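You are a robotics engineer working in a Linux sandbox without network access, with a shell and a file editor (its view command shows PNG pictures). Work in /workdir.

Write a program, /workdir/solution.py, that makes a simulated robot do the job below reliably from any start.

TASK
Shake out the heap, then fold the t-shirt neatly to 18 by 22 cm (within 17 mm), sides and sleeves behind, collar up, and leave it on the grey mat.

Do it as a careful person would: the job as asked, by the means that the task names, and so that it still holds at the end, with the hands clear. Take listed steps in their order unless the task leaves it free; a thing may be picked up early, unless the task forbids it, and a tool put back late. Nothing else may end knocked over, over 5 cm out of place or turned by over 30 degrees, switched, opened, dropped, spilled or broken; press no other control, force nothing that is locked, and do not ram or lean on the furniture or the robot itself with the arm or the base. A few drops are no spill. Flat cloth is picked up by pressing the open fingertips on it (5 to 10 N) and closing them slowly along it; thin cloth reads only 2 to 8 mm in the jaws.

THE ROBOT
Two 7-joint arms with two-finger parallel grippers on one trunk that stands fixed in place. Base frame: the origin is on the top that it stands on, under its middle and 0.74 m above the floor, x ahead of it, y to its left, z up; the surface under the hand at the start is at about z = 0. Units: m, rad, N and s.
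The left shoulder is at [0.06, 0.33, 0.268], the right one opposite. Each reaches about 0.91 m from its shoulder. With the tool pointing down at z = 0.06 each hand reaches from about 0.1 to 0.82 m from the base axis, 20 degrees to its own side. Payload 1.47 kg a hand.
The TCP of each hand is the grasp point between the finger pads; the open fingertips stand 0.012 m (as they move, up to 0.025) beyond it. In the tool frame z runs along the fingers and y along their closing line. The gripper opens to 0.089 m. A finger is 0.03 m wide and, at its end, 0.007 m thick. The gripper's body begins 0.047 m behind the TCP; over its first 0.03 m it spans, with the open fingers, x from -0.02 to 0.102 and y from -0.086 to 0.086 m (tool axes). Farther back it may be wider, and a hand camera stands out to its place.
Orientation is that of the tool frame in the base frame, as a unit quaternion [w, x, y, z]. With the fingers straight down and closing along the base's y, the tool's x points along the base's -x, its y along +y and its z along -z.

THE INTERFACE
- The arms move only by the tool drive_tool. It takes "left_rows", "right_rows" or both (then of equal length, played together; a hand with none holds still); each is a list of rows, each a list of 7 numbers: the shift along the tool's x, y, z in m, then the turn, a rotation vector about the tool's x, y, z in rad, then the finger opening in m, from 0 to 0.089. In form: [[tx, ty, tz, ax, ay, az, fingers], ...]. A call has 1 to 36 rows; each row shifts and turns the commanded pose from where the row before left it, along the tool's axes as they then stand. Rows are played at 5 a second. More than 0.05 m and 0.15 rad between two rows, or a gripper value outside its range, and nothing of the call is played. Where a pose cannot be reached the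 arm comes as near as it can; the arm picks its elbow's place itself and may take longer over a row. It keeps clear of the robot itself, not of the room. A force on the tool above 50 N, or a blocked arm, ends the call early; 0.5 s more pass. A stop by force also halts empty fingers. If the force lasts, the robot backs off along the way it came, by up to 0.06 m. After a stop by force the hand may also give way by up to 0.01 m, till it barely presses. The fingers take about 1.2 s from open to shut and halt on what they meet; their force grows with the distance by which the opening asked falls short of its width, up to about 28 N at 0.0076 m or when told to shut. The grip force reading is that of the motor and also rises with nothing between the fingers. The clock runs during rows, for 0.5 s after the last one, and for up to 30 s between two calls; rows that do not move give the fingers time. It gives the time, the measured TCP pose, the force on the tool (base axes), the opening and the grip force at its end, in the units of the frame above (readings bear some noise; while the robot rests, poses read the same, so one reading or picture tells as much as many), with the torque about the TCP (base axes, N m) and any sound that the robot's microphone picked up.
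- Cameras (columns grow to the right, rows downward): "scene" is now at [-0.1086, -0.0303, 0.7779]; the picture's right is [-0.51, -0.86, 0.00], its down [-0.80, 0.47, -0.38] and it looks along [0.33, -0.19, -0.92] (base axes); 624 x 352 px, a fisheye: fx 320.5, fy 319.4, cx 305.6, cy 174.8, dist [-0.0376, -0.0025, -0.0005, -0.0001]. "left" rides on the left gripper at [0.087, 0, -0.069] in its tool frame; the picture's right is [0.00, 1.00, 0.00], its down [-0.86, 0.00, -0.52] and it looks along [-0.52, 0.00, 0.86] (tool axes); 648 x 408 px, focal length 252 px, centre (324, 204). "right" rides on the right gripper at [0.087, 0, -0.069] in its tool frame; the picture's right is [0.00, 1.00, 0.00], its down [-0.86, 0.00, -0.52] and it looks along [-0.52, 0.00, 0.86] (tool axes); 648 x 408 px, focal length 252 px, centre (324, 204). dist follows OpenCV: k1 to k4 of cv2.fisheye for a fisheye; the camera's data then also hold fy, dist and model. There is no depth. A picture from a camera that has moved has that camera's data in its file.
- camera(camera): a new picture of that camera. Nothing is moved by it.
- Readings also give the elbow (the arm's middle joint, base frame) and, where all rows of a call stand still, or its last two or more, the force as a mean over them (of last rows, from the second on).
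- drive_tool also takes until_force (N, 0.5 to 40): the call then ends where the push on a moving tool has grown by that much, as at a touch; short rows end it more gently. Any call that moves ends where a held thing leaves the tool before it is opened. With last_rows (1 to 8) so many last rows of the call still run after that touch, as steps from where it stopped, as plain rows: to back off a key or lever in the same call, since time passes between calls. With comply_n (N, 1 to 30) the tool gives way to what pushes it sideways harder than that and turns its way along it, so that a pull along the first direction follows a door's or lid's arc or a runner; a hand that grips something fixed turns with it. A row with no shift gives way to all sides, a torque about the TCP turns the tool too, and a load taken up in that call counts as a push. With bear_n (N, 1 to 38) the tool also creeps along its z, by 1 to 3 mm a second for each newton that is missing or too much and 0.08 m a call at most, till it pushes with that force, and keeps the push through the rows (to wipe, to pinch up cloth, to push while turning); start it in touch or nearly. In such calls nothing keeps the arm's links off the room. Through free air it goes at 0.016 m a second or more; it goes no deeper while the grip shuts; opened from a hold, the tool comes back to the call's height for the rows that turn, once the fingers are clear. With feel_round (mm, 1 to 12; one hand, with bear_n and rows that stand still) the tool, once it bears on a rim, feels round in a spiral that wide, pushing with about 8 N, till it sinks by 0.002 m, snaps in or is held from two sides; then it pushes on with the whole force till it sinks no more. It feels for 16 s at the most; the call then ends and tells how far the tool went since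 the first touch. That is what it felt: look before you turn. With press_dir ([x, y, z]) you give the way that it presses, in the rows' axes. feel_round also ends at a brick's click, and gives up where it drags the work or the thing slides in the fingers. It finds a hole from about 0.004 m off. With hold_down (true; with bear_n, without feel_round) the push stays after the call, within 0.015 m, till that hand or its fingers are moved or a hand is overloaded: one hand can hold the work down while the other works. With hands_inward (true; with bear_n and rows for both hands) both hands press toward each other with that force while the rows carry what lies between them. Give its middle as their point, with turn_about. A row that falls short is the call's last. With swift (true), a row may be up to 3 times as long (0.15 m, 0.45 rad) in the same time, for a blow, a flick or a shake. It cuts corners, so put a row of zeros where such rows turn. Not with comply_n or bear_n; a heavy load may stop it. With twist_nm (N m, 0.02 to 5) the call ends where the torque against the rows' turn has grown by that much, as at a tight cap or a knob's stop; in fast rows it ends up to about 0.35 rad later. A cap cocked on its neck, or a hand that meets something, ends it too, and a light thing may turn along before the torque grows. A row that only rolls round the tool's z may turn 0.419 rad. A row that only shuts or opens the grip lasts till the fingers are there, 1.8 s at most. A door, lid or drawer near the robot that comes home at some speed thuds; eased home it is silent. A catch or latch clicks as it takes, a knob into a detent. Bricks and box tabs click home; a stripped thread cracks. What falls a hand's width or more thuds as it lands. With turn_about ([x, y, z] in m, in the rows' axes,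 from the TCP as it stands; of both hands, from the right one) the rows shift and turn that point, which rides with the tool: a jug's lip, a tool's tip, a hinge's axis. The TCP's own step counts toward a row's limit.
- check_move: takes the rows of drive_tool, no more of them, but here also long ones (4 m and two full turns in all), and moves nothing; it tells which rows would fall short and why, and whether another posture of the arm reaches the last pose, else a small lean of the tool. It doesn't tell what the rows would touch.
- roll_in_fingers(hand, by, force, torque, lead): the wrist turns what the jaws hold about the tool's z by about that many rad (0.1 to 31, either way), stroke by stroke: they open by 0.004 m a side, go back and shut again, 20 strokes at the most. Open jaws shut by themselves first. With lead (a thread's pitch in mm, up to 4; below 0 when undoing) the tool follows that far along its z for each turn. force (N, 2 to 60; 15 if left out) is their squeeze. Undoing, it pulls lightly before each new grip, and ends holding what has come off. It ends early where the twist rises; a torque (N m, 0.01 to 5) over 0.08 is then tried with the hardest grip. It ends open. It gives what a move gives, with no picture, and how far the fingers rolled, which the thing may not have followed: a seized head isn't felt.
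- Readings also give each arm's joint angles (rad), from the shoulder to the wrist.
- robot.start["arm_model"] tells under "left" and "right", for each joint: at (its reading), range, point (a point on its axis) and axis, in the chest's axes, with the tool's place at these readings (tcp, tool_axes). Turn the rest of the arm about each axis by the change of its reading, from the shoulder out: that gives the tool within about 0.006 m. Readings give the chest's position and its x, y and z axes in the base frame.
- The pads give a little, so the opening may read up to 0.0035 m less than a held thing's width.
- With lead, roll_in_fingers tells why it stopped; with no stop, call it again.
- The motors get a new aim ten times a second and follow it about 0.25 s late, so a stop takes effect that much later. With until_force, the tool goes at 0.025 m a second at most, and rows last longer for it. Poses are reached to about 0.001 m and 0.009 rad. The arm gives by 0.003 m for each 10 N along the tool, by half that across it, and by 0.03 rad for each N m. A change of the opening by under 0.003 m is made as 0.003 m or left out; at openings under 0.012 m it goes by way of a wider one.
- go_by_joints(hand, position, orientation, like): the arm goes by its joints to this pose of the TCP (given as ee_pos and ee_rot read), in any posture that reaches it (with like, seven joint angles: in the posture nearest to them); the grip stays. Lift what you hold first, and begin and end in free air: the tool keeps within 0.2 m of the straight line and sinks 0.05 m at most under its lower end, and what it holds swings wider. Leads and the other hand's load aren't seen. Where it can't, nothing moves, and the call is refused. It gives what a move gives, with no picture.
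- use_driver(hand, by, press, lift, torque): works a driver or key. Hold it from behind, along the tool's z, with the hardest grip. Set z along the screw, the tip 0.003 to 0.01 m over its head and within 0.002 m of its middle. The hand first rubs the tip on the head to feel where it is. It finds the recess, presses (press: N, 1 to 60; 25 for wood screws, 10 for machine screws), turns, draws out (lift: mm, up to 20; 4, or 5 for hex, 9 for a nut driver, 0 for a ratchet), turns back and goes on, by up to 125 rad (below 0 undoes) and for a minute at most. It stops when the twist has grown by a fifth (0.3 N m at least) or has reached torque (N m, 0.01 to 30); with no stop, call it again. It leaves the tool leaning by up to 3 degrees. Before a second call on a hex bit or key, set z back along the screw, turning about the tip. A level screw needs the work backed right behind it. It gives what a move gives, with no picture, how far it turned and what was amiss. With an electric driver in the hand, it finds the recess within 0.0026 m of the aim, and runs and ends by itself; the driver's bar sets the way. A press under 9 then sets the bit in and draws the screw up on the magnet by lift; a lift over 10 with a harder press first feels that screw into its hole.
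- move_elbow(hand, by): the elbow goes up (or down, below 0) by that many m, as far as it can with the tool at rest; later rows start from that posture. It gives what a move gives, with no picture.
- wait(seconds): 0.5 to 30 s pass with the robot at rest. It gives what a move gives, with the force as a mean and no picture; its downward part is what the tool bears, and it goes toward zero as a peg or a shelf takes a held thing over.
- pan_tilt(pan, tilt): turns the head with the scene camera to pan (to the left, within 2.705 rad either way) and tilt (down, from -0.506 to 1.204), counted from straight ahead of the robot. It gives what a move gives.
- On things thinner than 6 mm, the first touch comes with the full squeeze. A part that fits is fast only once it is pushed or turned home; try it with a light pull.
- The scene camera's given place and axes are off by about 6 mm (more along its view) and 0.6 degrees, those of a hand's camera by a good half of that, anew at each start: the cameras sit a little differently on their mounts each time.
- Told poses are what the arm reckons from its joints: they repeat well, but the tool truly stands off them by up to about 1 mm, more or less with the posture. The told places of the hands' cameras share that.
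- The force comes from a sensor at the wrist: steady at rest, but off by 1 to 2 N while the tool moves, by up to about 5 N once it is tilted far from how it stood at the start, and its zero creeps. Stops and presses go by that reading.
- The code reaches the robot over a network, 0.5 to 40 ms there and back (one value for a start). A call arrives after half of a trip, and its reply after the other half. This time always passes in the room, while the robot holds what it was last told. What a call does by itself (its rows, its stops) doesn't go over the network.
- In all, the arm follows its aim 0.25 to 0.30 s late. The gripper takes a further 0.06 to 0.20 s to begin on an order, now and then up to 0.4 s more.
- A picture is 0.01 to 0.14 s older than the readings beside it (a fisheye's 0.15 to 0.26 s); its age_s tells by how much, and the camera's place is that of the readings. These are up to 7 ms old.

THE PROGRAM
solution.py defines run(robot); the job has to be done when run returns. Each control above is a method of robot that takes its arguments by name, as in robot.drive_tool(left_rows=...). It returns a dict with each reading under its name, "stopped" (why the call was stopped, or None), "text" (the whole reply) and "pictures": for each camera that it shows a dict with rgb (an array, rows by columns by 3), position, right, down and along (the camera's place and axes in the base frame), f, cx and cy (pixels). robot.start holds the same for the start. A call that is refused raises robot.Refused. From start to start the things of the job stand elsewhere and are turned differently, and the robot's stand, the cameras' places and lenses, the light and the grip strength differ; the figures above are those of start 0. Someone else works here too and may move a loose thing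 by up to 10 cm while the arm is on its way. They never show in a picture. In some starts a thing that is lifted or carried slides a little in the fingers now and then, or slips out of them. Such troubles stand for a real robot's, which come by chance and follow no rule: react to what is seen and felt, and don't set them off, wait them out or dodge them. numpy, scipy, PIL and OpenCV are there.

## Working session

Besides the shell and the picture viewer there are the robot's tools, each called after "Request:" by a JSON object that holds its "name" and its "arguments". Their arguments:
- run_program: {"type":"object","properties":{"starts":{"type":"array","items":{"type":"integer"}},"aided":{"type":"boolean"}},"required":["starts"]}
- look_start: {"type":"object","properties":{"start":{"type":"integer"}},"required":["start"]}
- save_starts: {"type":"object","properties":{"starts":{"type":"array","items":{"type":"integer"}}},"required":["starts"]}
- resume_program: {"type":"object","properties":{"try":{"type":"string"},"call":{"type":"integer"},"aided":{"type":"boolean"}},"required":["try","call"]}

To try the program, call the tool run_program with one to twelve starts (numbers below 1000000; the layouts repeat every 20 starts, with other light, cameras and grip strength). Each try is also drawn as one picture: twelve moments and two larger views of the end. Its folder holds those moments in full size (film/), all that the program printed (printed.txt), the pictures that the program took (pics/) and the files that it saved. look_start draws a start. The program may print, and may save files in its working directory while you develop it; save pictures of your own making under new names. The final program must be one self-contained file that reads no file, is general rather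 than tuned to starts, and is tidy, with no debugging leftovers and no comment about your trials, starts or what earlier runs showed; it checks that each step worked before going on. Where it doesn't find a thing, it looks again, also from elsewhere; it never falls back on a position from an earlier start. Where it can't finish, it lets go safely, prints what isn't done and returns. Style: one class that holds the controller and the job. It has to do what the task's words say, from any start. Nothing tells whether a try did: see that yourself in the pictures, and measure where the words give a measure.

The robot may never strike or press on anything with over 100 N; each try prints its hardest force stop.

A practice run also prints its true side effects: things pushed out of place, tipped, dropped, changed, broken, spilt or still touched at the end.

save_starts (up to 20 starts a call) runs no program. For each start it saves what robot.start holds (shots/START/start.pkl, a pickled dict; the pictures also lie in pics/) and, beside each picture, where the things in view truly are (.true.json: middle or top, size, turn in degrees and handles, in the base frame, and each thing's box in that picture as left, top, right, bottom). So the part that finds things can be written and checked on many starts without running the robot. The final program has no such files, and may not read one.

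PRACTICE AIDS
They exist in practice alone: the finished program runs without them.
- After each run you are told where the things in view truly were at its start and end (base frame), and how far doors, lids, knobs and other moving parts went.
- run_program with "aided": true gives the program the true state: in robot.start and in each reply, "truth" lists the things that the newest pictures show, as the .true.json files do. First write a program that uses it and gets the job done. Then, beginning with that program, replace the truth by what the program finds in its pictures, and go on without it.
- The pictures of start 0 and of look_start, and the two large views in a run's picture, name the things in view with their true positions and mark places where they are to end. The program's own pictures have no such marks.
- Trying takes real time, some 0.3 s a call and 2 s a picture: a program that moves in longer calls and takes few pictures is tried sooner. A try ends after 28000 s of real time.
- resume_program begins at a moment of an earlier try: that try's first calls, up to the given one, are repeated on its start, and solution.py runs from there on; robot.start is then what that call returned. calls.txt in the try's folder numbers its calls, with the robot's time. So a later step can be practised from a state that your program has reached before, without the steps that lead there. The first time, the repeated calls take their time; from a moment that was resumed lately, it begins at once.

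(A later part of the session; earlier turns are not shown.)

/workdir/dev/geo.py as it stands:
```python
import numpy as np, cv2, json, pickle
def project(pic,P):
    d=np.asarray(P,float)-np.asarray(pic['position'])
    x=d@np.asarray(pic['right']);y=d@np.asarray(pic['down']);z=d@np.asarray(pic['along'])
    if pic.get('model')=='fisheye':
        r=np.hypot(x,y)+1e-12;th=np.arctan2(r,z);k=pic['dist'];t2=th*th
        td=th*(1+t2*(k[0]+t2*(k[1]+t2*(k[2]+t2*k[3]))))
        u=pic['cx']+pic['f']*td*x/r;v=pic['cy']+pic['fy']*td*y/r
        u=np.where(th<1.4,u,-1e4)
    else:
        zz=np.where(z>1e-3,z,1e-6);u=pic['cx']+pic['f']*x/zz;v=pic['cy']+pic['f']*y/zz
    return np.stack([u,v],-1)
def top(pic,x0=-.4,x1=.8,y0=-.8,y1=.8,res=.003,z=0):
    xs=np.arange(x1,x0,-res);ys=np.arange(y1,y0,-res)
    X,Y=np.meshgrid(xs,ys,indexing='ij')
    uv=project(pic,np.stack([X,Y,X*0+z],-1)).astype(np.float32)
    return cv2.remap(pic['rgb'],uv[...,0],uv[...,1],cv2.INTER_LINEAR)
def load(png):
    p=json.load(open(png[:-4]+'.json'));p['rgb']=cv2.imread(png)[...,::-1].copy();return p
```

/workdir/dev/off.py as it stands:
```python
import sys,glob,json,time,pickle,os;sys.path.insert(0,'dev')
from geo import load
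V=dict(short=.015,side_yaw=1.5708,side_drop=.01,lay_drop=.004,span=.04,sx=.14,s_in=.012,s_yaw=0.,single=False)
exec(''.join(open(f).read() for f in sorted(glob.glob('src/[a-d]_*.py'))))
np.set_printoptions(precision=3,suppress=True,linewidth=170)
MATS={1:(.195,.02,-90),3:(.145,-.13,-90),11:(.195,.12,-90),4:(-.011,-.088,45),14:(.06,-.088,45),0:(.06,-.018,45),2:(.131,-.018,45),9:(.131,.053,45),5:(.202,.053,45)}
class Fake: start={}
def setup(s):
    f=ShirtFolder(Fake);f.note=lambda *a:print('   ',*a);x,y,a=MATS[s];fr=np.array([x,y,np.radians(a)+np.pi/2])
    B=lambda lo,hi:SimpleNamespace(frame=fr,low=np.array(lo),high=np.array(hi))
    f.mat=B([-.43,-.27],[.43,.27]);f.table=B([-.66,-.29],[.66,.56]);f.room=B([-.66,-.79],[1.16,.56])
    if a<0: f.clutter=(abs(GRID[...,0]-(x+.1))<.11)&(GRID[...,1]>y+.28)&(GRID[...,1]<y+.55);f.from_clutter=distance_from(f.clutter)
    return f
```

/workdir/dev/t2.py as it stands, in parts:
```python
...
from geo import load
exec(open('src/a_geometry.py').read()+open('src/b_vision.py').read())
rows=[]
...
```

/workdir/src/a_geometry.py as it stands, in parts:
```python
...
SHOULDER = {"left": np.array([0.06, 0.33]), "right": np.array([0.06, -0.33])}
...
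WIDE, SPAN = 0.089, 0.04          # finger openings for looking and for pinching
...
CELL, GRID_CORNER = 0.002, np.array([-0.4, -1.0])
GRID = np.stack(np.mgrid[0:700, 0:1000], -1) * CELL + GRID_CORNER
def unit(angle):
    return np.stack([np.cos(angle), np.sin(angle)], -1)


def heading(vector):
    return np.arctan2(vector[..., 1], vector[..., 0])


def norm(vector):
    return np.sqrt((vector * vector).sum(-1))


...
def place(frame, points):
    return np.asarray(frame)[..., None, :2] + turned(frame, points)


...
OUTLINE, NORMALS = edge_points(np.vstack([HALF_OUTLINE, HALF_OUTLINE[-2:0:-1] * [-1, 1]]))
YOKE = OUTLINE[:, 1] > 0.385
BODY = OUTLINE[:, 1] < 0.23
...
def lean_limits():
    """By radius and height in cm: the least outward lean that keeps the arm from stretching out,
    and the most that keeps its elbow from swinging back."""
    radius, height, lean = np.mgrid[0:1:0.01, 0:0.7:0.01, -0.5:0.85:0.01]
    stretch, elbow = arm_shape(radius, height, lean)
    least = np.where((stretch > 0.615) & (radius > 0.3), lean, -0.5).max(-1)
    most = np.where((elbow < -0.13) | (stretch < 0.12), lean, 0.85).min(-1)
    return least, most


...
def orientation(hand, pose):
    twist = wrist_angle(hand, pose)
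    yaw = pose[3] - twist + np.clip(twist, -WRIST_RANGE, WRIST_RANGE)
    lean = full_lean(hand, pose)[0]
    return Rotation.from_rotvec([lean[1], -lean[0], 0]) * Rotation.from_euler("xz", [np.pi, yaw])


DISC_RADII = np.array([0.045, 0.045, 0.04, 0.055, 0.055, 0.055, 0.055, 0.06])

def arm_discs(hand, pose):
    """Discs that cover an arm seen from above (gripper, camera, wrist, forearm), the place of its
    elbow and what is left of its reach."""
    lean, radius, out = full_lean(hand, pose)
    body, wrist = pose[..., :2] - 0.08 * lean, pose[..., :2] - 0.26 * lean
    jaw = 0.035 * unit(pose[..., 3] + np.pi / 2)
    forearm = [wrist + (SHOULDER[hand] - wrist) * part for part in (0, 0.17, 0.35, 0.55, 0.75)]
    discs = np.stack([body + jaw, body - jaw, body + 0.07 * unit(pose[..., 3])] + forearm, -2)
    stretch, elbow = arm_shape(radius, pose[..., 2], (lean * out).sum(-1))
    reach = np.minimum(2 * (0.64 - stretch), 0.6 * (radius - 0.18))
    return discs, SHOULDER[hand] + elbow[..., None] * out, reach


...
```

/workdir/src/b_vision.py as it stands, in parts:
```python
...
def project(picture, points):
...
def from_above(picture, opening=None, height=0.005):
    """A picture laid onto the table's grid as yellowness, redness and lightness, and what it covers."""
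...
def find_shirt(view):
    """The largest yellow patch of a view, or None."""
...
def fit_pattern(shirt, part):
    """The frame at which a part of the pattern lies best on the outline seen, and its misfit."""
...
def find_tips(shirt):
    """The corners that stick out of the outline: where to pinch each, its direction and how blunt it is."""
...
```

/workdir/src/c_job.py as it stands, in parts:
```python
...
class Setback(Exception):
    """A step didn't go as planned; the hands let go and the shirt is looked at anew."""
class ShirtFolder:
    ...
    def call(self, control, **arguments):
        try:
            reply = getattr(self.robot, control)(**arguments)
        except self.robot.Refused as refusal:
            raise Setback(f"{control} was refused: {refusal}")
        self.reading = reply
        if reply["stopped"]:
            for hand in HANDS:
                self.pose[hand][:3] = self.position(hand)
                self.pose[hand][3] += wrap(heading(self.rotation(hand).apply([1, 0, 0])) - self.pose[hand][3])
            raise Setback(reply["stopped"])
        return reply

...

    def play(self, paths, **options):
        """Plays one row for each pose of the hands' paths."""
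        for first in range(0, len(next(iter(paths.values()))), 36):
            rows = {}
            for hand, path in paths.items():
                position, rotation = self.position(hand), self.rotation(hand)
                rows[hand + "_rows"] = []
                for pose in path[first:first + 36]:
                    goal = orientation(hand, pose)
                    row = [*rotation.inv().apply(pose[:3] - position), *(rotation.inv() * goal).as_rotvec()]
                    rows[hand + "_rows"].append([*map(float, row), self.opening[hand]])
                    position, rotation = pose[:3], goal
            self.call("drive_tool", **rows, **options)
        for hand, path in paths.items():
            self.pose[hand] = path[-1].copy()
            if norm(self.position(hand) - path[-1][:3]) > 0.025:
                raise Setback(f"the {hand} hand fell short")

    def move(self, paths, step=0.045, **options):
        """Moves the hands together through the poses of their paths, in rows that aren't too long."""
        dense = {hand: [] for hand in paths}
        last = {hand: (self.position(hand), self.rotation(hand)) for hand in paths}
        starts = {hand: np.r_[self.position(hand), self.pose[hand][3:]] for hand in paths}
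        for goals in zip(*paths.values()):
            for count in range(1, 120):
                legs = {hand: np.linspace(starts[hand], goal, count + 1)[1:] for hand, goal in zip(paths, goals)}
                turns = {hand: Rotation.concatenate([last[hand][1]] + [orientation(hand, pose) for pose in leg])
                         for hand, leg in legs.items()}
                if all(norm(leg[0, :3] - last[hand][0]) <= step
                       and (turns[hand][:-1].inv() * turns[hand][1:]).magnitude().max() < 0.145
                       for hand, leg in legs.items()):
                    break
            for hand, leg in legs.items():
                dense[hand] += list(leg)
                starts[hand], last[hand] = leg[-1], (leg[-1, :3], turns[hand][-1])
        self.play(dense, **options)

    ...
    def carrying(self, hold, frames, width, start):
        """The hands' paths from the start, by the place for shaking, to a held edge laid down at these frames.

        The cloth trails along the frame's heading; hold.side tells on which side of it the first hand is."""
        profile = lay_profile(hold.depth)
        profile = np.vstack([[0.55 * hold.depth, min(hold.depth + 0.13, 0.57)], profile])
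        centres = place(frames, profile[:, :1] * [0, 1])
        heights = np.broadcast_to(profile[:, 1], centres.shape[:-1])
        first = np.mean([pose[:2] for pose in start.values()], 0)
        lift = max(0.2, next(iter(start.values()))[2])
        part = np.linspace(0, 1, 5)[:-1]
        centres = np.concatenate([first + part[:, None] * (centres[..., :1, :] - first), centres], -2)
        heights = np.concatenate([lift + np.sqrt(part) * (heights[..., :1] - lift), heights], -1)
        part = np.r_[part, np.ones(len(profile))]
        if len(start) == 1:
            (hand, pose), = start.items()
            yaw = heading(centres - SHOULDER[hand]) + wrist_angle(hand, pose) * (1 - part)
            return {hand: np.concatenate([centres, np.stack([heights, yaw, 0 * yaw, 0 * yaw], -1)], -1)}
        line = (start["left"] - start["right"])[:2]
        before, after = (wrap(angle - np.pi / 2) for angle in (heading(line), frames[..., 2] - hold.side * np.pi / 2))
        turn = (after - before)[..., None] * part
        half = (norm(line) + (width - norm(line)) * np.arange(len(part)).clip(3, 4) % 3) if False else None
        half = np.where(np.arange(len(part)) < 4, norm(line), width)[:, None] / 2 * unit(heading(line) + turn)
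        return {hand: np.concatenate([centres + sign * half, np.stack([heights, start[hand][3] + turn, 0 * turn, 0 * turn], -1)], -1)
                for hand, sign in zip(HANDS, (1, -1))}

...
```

View /workdir/pics/s.png

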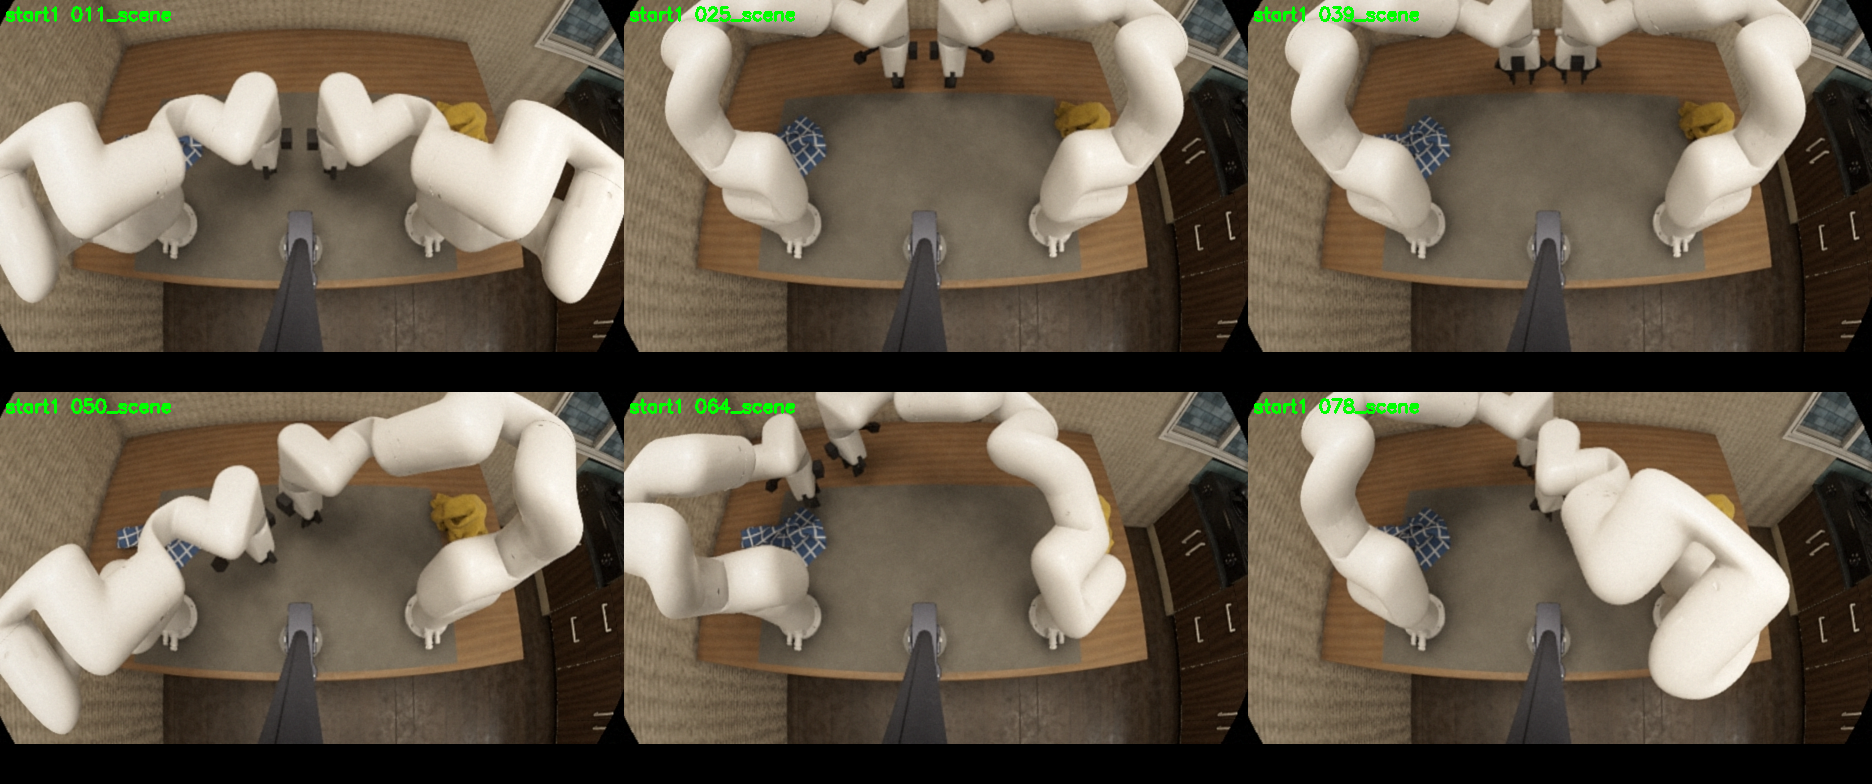

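```bash
cd /workdir && python3 - <<'E'
s=open('src/a_geometry.py').read()
s=s.replace("DISC_RADII = np.array([0.045, 0.045, 0.04,","DISC_RADII = np.array([0.042, 0.042, 0.04,").replace("jaw = 0.035 *","jaw = 0.03 *").replace("(elbow < -0.13)","(elbow < -0.15)")
open('src/a_geometry.py','w').write(s)
s=open('src/c_job.py').read()
i=s.index("    def play(self");j=s.index("    def move(self")
s=s[:i]+'''    def play(self, paths, **options):
        """Plays one row for each pose of the hands' paths, pausing for the elbows when an arm swings far."""
        paths = {hand: np.array(path) for hand, path in paths.items()}
        swung = np.max([np.cumsum(abs(np.diff(heading(np.vstack([self.pose[hand], path])[:, :2] - SHOULDER[hand]))))
                        for hand, path in paths.items()], 0)
        pieces = np.ceil(max(swung[-1] / 0.8, 0.1))
        piece = np.ceil(swung / (swung[-1] + 1e-6) * pieces).clip(1) + np.arange(len(swung)) // 36
        for number in np.unique(piece) if not options else [None]:
            rows = {}
            for hand, path in paths.items():
                position, rotation = self.position(hand), self.rotation(hand)
                rows[hand + "_rows"] = []
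                for pose in path if options else path[piece == number]:
                    goal = orientation(hand, pose)
                    row = [*rotation.inv().apply(pose[:3] - position), *(rotation.inv() * goal).as_rotvec()]
                    rows[hand + "_rows"].append([*map(float, row), self.opening[hand]])
                    position, rotation, self.pose[hand] = pose[:3], goal, pose.copy()
            self.call("drive_tool", **rows, **options)
            for hand in paths:
                if norm(self.position(hand) - self.pose[hand][:3]) > 0.025:
                    raise Setback(f"the {hand} hand fell short")
                aside = (self.reading[hand + "_elbow"][:2] - SHOULDER[hand]) @ unit(heading(self.pose[hand][:2] - SHOULDER[hand]) + np.pi / 2)
                if abs(aside) > 0.07 and self.pose[hand][2] > 0.06:
                    self.call("move_elbow", hand=hand, by=0.1)
                    self.note('elbow', hand, aside, self.reading[hand + "_elbow"], self.pose[hand])

'''+s[j:]
s=s.replace("""        half = (norm(line) + (width - norm(line)) * np.arange(len(part)).clip(3, 4) % 3) if False else None\n""","")
s=s.replace("< 0.145\n","< 0.135\n")
open('src/c_job.py','w').write(s)
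E
cat > dev/t.py <<'E'
exec(open('dev/off.py').read())
F=[f for f in sorted(glob.glob('runs/005*/pics/*.png')) if 'scene' not in f and '/000_' not in f]
ims=[]
for f in F:
    p=load(f)
    if p['position'][2]<.4:continue
    t=time.time();v=from_above(p,WIDE);s=find_shirt(v)
    fy,my=fit_pattern(s,YOKE);fw,mw=fit_pattern(s,YOKE|BODY)
    im=cv2.remap(p['rgb'],project(p,np.dstack([GRID,GRID[...,0]*0+.005])),None,1)[...,::-1].copy()
    for fr,part,c in((fy,YOKE,(0,0,255)),(fw,YOKE|BODY,(255,0,0))):
        for q in np.int32((place(fr,OUTLINE[part])-GRID_CORNER)/CELL+.5): im[q[0],q[1]]=c
    for tp in find_tips(s):
        q=np.int32((tp.point-GRID_CORNER)/CELL);cv2.circle(im,(int(q[1]),int(q[0])),3,(0,255,0),-1 if tp.blunt<.3 else 1)
    im=im[540:270:-1,640:320:-1].copy()
    cv2.putText(im,'%s y%.1f w%.1f a%.3f p%d %d'%(f[14:16],my*1e3,mw*1e3,s.area,len(s.print),s.whole),(3,14),0,.5,(255,255,255),1);ims.append(im)
print(len(ims),time.time()-t)
while len(ims)%6:ims.append(ims[0]*0)
cv2.imwrite('pics/s.png',np.vstack([np.hstack(ims[j:j+6]) for j in range(0,len(ims),6)]))
E
python3 dev/t.py
```

```text
38 0.2654731273651123
```

View /workdir/pics/s.png

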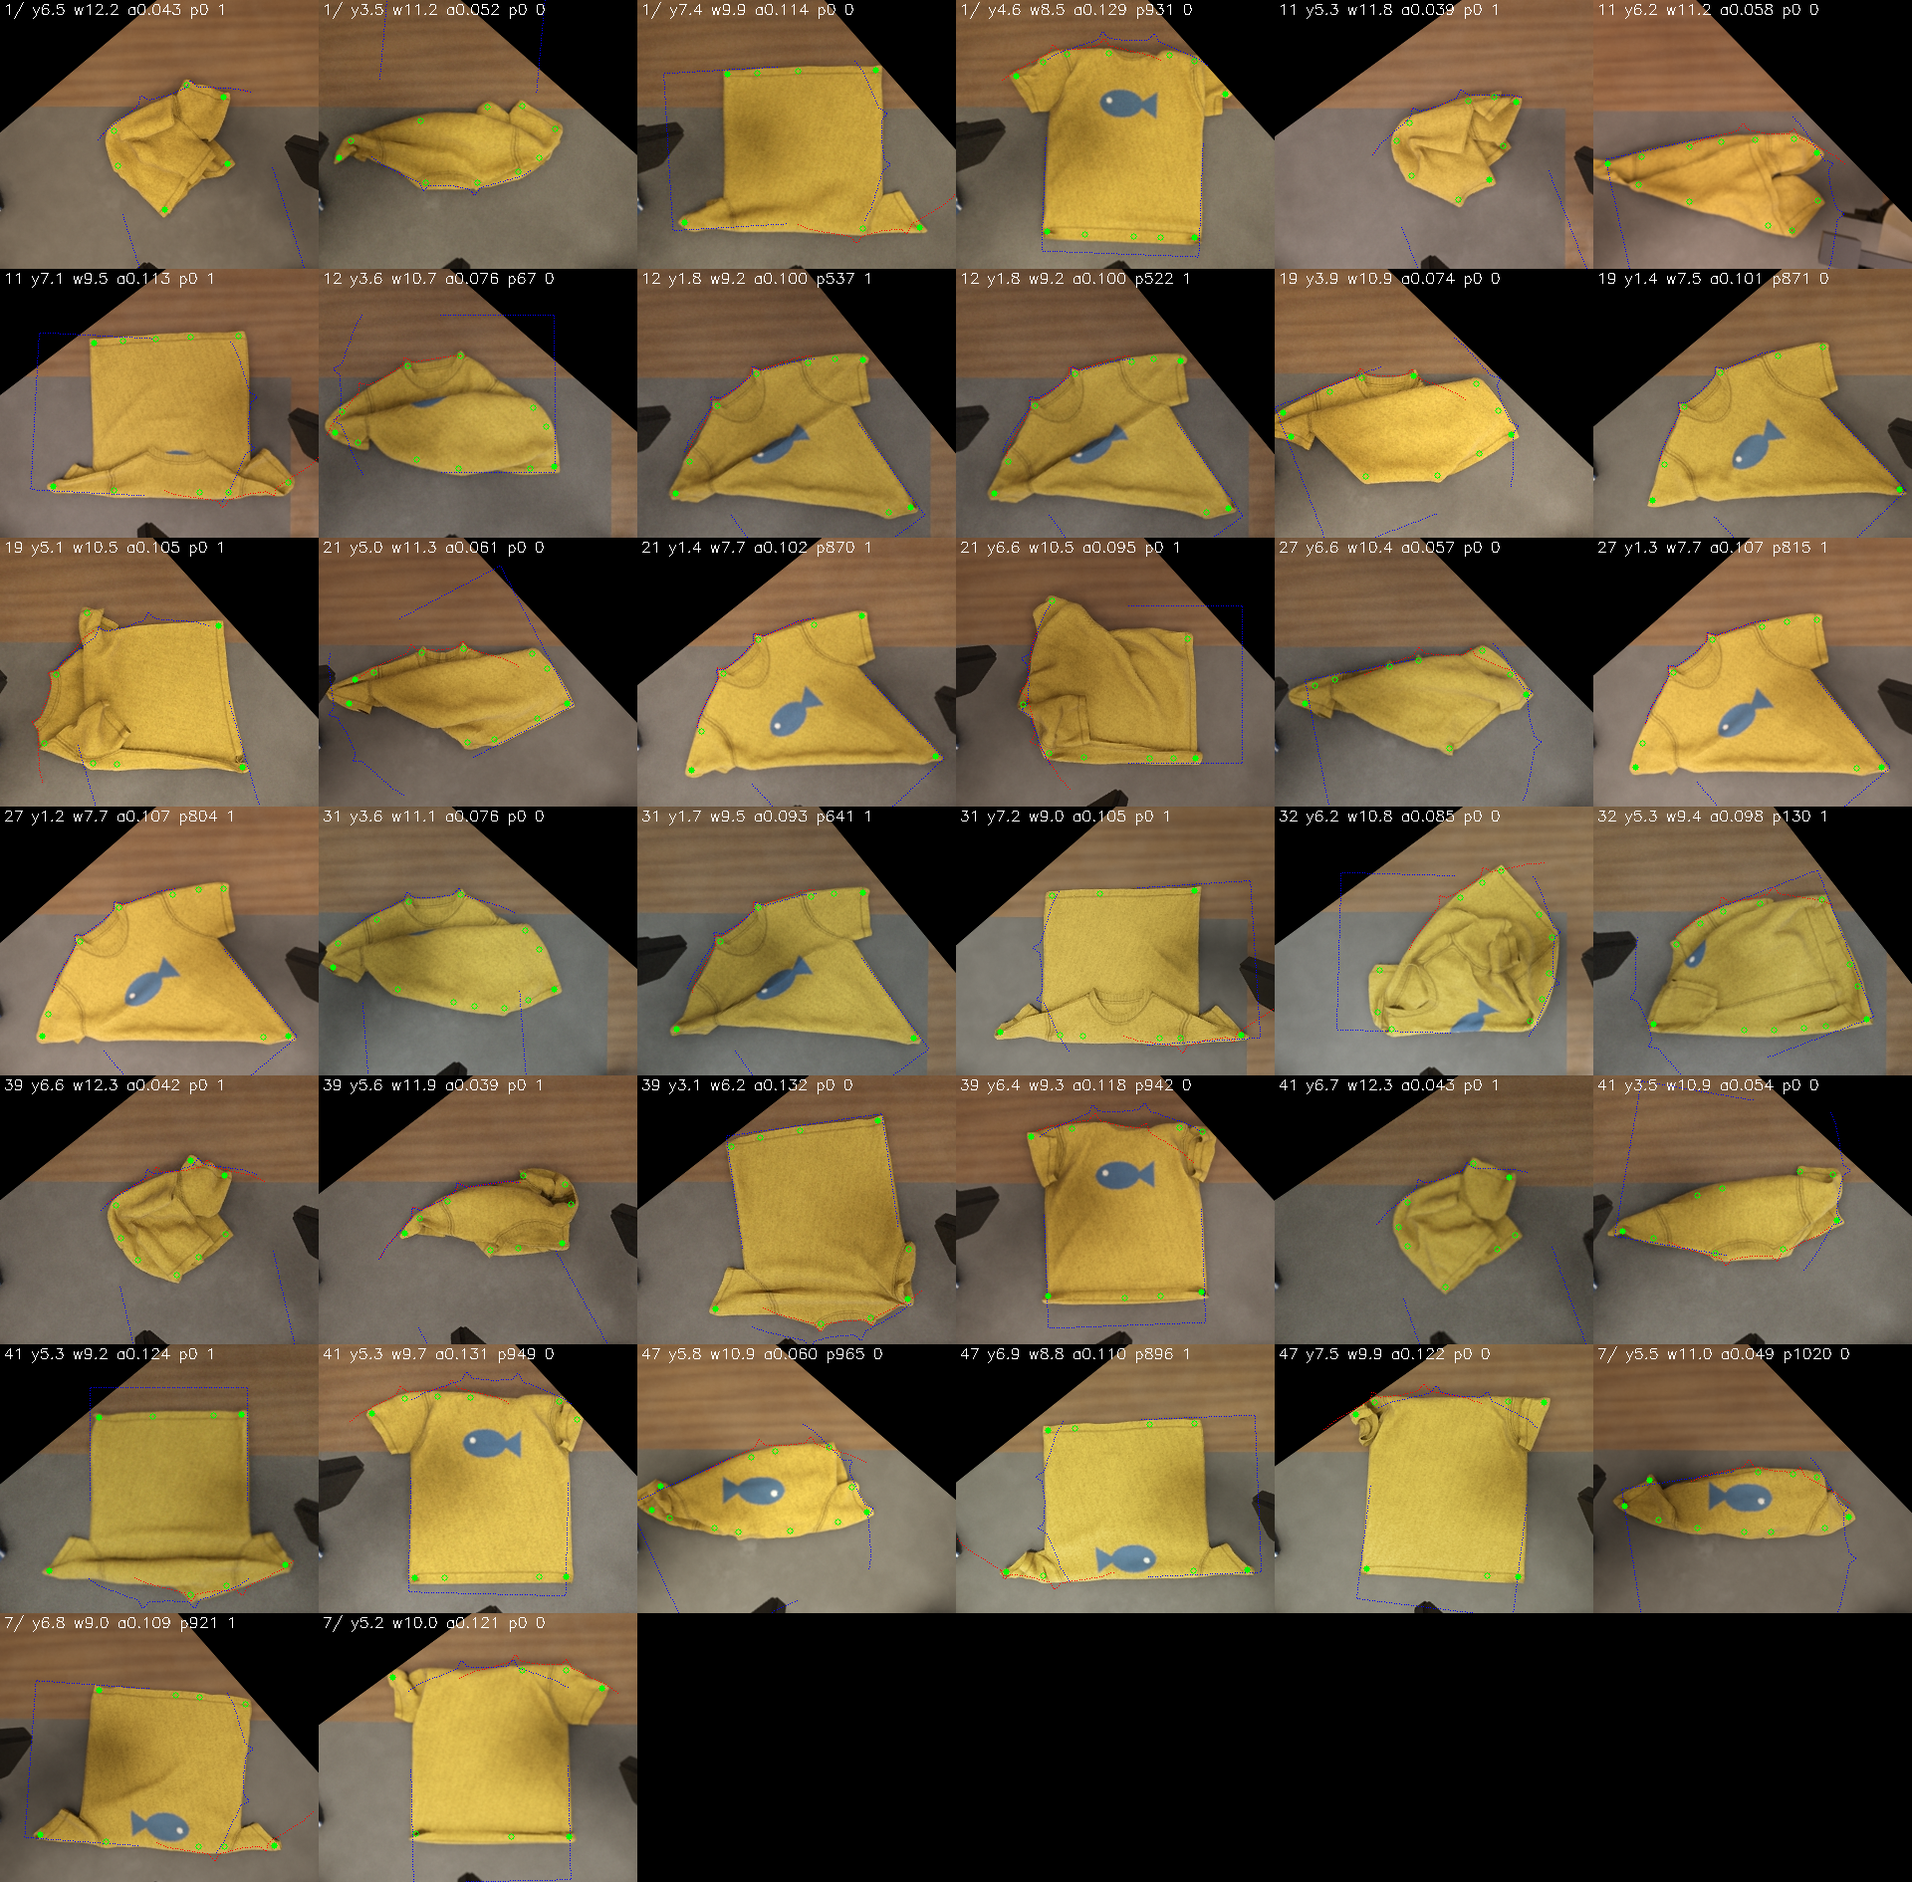

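```bash
cd /workdir && ls -la . src dev && cat src/a_geometry.py
```

```text
.:
total 40
drwxr-xr-x  8 agent agent 4096 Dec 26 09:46 .
drwxr-xr-x 22 root  root  4096 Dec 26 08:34 ..
drwxr-xr-x  2 agent agent 4096 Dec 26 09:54 dev
drwxr-xr-x  2 agent agent 4096 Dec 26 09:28 pics
drwxr-xr-x 44 agent agent 4096 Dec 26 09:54 runs
drwxr-xr-x 22 agent agent 4096 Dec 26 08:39 shots
-rw-r--r--  1 agent agent 4563 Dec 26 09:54 solution.py
drwxr-xr-x  2 agent agent 4096 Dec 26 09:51 src
drwxr-xr-x  3 agent agent 4096 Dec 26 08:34 start0

dev:
total 80
drwxr-xr-x 2 agent agent 4096 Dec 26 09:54 .
drwxr-xr-x 8 agent agent 4096 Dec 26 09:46 ..
-rw-r--r-- 1 agent agent 1587 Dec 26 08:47 armdata.py
-rw-r--r-- 1 agent agent  701 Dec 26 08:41 e1.py
-rw-r--r-- 1 agent agent 2898 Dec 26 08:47 e2.py
-rw-r--r-- 1 agent agent 3241 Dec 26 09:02 e3.py
-rw-r--r-- 1 agent agent  332 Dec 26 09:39 e4.py
-rw-r--r-- 1 agent agent 1139 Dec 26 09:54 e5.py
-rw-r--r-- 1 agent agent  980 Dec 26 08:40 geo.py
-rw-r--r-- 1 agent agent 1279 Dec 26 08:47 kin.py
-rw-r--r-- 1 agent agent 3424 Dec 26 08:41 lib0.py
-rw-r--r-- 1 agent agent 1272 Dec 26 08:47 lib1.py
-rw-r--r-- 1 agent agent 3704 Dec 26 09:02 lib2.py
-rw-r--r-- 1 agent agent  536 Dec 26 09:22 looks.py
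-rw-r--r-- 1 agent agent 1238 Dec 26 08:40 maps.py
-rw-r--r-- 1 agent agent  968 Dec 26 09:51 off.py
-rw-r--r-- 1 agent agent  743 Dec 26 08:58 sheet.py
-rw-r--r-- 1 agent agent 1066 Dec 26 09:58 t.py
-rw-r--r-- 1 agent agent  813 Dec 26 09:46 t2.py
-rw-r--r-- 1 agent agent  506 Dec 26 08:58 tr.py

src:
total 60
drwxr-xr-x 2 agent agent  4096 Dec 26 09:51 .
drwxr-xr-x 8 agent agent  4096 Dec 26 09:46 ..
-rw-r--r-- 1 agent agent  7793 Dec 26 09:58 a_geometry.py
-rw-r--r-- 1 agent agent  8214 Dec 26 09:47 b_vision.py
-rw-r--r-- 1 agent agent 26748 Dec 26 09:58 c_job.py
-rw-r--r-- 1 agent agent  1796 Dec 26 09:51 d_fold.py
"""Shake out a heaped t-shirt, fold it to a neat rectangle and leave it on the grey mat.

A pose of a hand is [x, y, z, yaw, lean_x, lean_y]: yaw is the heading of the hand's camera side and
lean the direction and angle by which the fingers point away from straight down.  A frame is
[x, y, heading]; a frame of the shirt has its origin in the middle of the hem and heads to the collar.
"""
import itertools
from types import SimpleNamespace

import cv2
import numpy as np
from scipy import ndimage, optimize
from scipy.spatial.transform import Rotation

# The robot.
HANDS = ("left", "right")
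SHOULDER = {"left": np.array([0.06, 0.33]), "right": np.array([0.06, -0.33])}
SHOULDER_HEIGHT, UPPER_ARM, FOREARM = 0.268, 0.298, 0.351
POSTS = np.array([[0.06, 0.33, 0.07], [0.06, -0.33, 0.07], [0.0, 0.0, 0.06], [0.045, 0.0, 0.035]])
REST = {"left": np.array([0.47, 0.35, 0.3, 0, 0, 0]), "right": np.array([0.47, -0.35, 0.3, 0, 0, 0])}
PLAIN_POSTURE = [0.0, 0.0, 0.0, 1.4, 0.0, 1.4, 0.0]
WRIST_RANGE = 2.75
WIDE, SPAN = 0.089, 0.04          # finger openings for looking and for pinching
TOUCH, HOVER = 0.028, 0.12        # tool heights with shut fingertips on the top, and above the cloth
COMFORT = 0.04                    # a clearance beyond which more is no better

# The shirt: half of its outline from the hem to the collar, and the size asked for.
HALF_OUTLINE = np.array([[0, 0], [0.158, 0], [0.158, 0.26], [0.2, 0.25], [0.25, 0.33], [0.137, 0.4],
                         [0.062, 0.428], [0.052, 0.445], [0.04, 0.432], [0, 0.429]])
WIDTH, LENGTH, TOLERANCE = 0.18, 0.22, 0.017

# The grid on which the table is seen from above.
CELL, GRID_CORNER = 0.002, np.array([-0.4, -1.0])
GRID = np.stack(np.mgrid[0:700, 0:1000], -1) * CELL + GRID_CORNER


def unit(angle):
    return np.stack([np.cos(angle), np.sin(angle)], -1)


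def heading(vector):
    return np.arctan2(vector[..., 1], vector[..., 0])


def norm(vector):
    return np.sqrt((vector * vector).sum(-1))


def wrap(angle):
    return (angle + np.pi) % (2 * np.pi) - np.pi


def turned(frame, vectors):
    """Vectors (across, along) of one or many frames, in base axes."""
    along = unit(np.asarray(frame)[..., 2, None])
    vectors = np.asarray(vectors, float)
    return vectors[..., :1] * along[..., ::-1] * [1, -1] + vectors[..., 1:] * along


def place(frame, points):
    return np.asarray(frame)[..., None, :2] + turned(frame, points)


def local(frame, points):
    """Points of the base frame as (across, along) of a frame."""
    return (points - frame[:2]) @ unit(np.array([frame[2] - np.pi / 2, frame[2]])).T


def place_poses(frame, poses):
    """Hand poses given in one or many frames, in the base frame."""
    poses = np.asarray(poses, float)
    yaw = poses[:, 3] + np.asarray(frame)[..., 2, None] - np.pi / 2
    return np.concatenate([place(frame, poses[:, :2]), np.stack([poses[:, 2] + 0 * yaw, yaw], -1),
                           turned(frame, poses[:, 4:])], -1)


def inside(box, points):
    """How far points lie inside a box (frame, low corner, high corner); below zero outside."""
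    at = local(box.frame, points)
    return np.minimum(at - box.low, box.high - at).min(-1)


def sample(field, points):
    cells = np.moveaxis((np.asarray(points) - GRID_CORNER) / CELL, -1, 0)
    return ndimage.map_coordinates(field, cells.reshape(2, -1), order=1, mode="nearest").reshape(cells.shape[1:])


def distance_from(mask):
    return np.minimum(cv2.distanceTransform((~mask).astype(np.uint8), cv2.DIST_L2, 5) * CELL, 1.0)


def edge_points(corners, spacing=0.005):
    """Evenly spaced points of a counter-clockwise polygon, with their outward normals."""
    points, normals = [], []
    for a, b in zip(corners, np.roll(corners, -1, 0)):
        count = round(norm(b - a) / spacing)
        points += [a + (b - a) * (i + 0.5) / count for i in range(count)]
        normals += [unit(heading(b - a) - np.pi / 2)] * count
    return np.array(points), np.array(normals)


OUTLINE, NORMALS = edge_points(np.vstack([HALF_OUTLINE, HALF_OUTLINE[-2:0:-1] * [-1, 1]]))
YOKE = OUTLINE[:, 1] > 0.385
BODY = OUTLINE[:, 1] < 0.23


# ---------------------------------------------------------------- the arms

def arm_shape(radius, height, lean):
    """For a tool at that distance from its shoulder: how far the wrist is from the shoulder and
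    how far the elbow stands out toward the tool."""
    out = radius - 0.25 * np.sin(lean) - 0.076 * np.cos(lean)
    up = height + 0.25 * np.cos(lean) - 0.076 * np.sin(lean) - SHOULDER_HEIGHT
    stretch = np.hypot(out, up) + 1e-9
    cosine = (UPPER_ARM ** 2 + stretch ** 2 - FOREARM ** 2) / (2 * UPPER_ARM * stretch)
    return stretch, UPPER_ARM * np.cos(np.arctan2(up, out) + np.arccos(np.clip(cosine, -1, 1)))


def lean_limits():
    """By radius and height in cm: the least outward lean that keeps the arm from stretching out,
    and the most that keeps its elbow from swinging back."""
    radius, height, lean = np.mgrid[0:1:0.01, 0:0.7:0.01, -0.5:0.85:0.01]
    stretch, elbow = arm_shape(radius, height, lean)
    least = np.where((stretch > 0.615) & (radius > 0.3), lean, -0.5).max(-1)
    most = np.where((elbow < -0.15) | (stretch < 0.12), lean, 0.85).min(-1)
    return least, most


LEAST_LEAN, MOST_LEAN = lean_limits()


def full_lean(hand, pose):
    """The lean of a pose with what the arm needs added, and the arm's distance and direction."""
    radius = norm(pose[..., :2] - SHOULDER[hand])
    out = (pose[..., :2] - SHOULDER[hand]) / (radius[..., None] + 1e-9)
    at = np.stack([radius, pose[..., 2]]).reshape(2, -1) / 0.01
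    least, most = (ndimage.map_coordinates(table, at, order=1, mode="nearest").reshape(radius.shape)
                   for table in (LEAST_LEAN, MOST_LEAN))
    asked = (pose[..., 4:] * out).sum(-1)
    added = np.clip(asked, least, np.maximum(least, most)) - asked
    added *= np.clip((pose[..., 2] - 0.035) / 0.03, 0, 1)
    return pose[..., 4:] + added[..., None] * out, radius, out


def wrist_angle(hand, pose):
    return pose[..., 3] - heading(pose[..., :2] - SHOULDER[hand])


def orientation(hand, pose):
    twist = wrist_angle(hand, pose)
    yaw = pose[3] - twist + np.clip(twist, -WRIST_RANGE, WRIST_RANGE)
    lean = full_lean(hand, pose)[0]
    return Rotation.from_rotvec([lean[1], -lean[0], 0]) * Rotation.from_euler("xz", [np.pi, yaw])


DISC_RADII = np.array([0.042, 0.042, 0.04, 0.055, 0.055, 0.055, 0.055, 0.06])


def arm_discs(hand, pose):
    """Discs that cover an arm seen from above (gripper, camera, wrist, forearm), the place of its
    elbow and what is left of its reach."""
    lean, radius, out = full_lean(hand, pose)
    body, wrist = pose[..., :2] - 0.08 * lean, pose[..., :2] - 0.26 * lean
    jaw = 0.03 * unit(pose[..., 3] + np.pi / 2)
    forearm = [wrist + (SHOULDER[hand] - wrist) * part for part in (0, 0.17, 0.35, 0.55, 0.75)]
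    discs = np.stack([body + jaw, body - jaw, body + 0.07 * unit(pose[..., 3])] + forearm, -2)
    stretch, elbow = arm_shape(radius, pose[..., 2], (lean * out).sum(-1))
    reach = np.minimum(2 * (0.64 - stretch), 0.6 * (radius - 0.18))
    return discs, SHOULDER[hand] + elbow[..., None] * out, reach


def between_arms(left, right):
    """The gap between the two arms in these poses."""
    a, b = arm_discs("left", left)[0], arm_discs("right", right)[0]
    gaps = norm(a[..., :, None, :] - b[..., None, :, :]) - DISC_RADII[:, None] - DISC_RADII
    return gaps.min((-1, -2))


def unwound(hand, path, flip):
    """A path with the tool turned by flip about its own axis and its yaw counted from the arm's direction."""
    path = path.copy()
    path[..., 3] += flip
    twist = wrist_angle(hand, path)
    middle = (twist.min(-1, keepdims=True) + twist.max(-1, keepdims=True)) / 2
    path[..., 3] += wrap(middle) - middle
    return path
```

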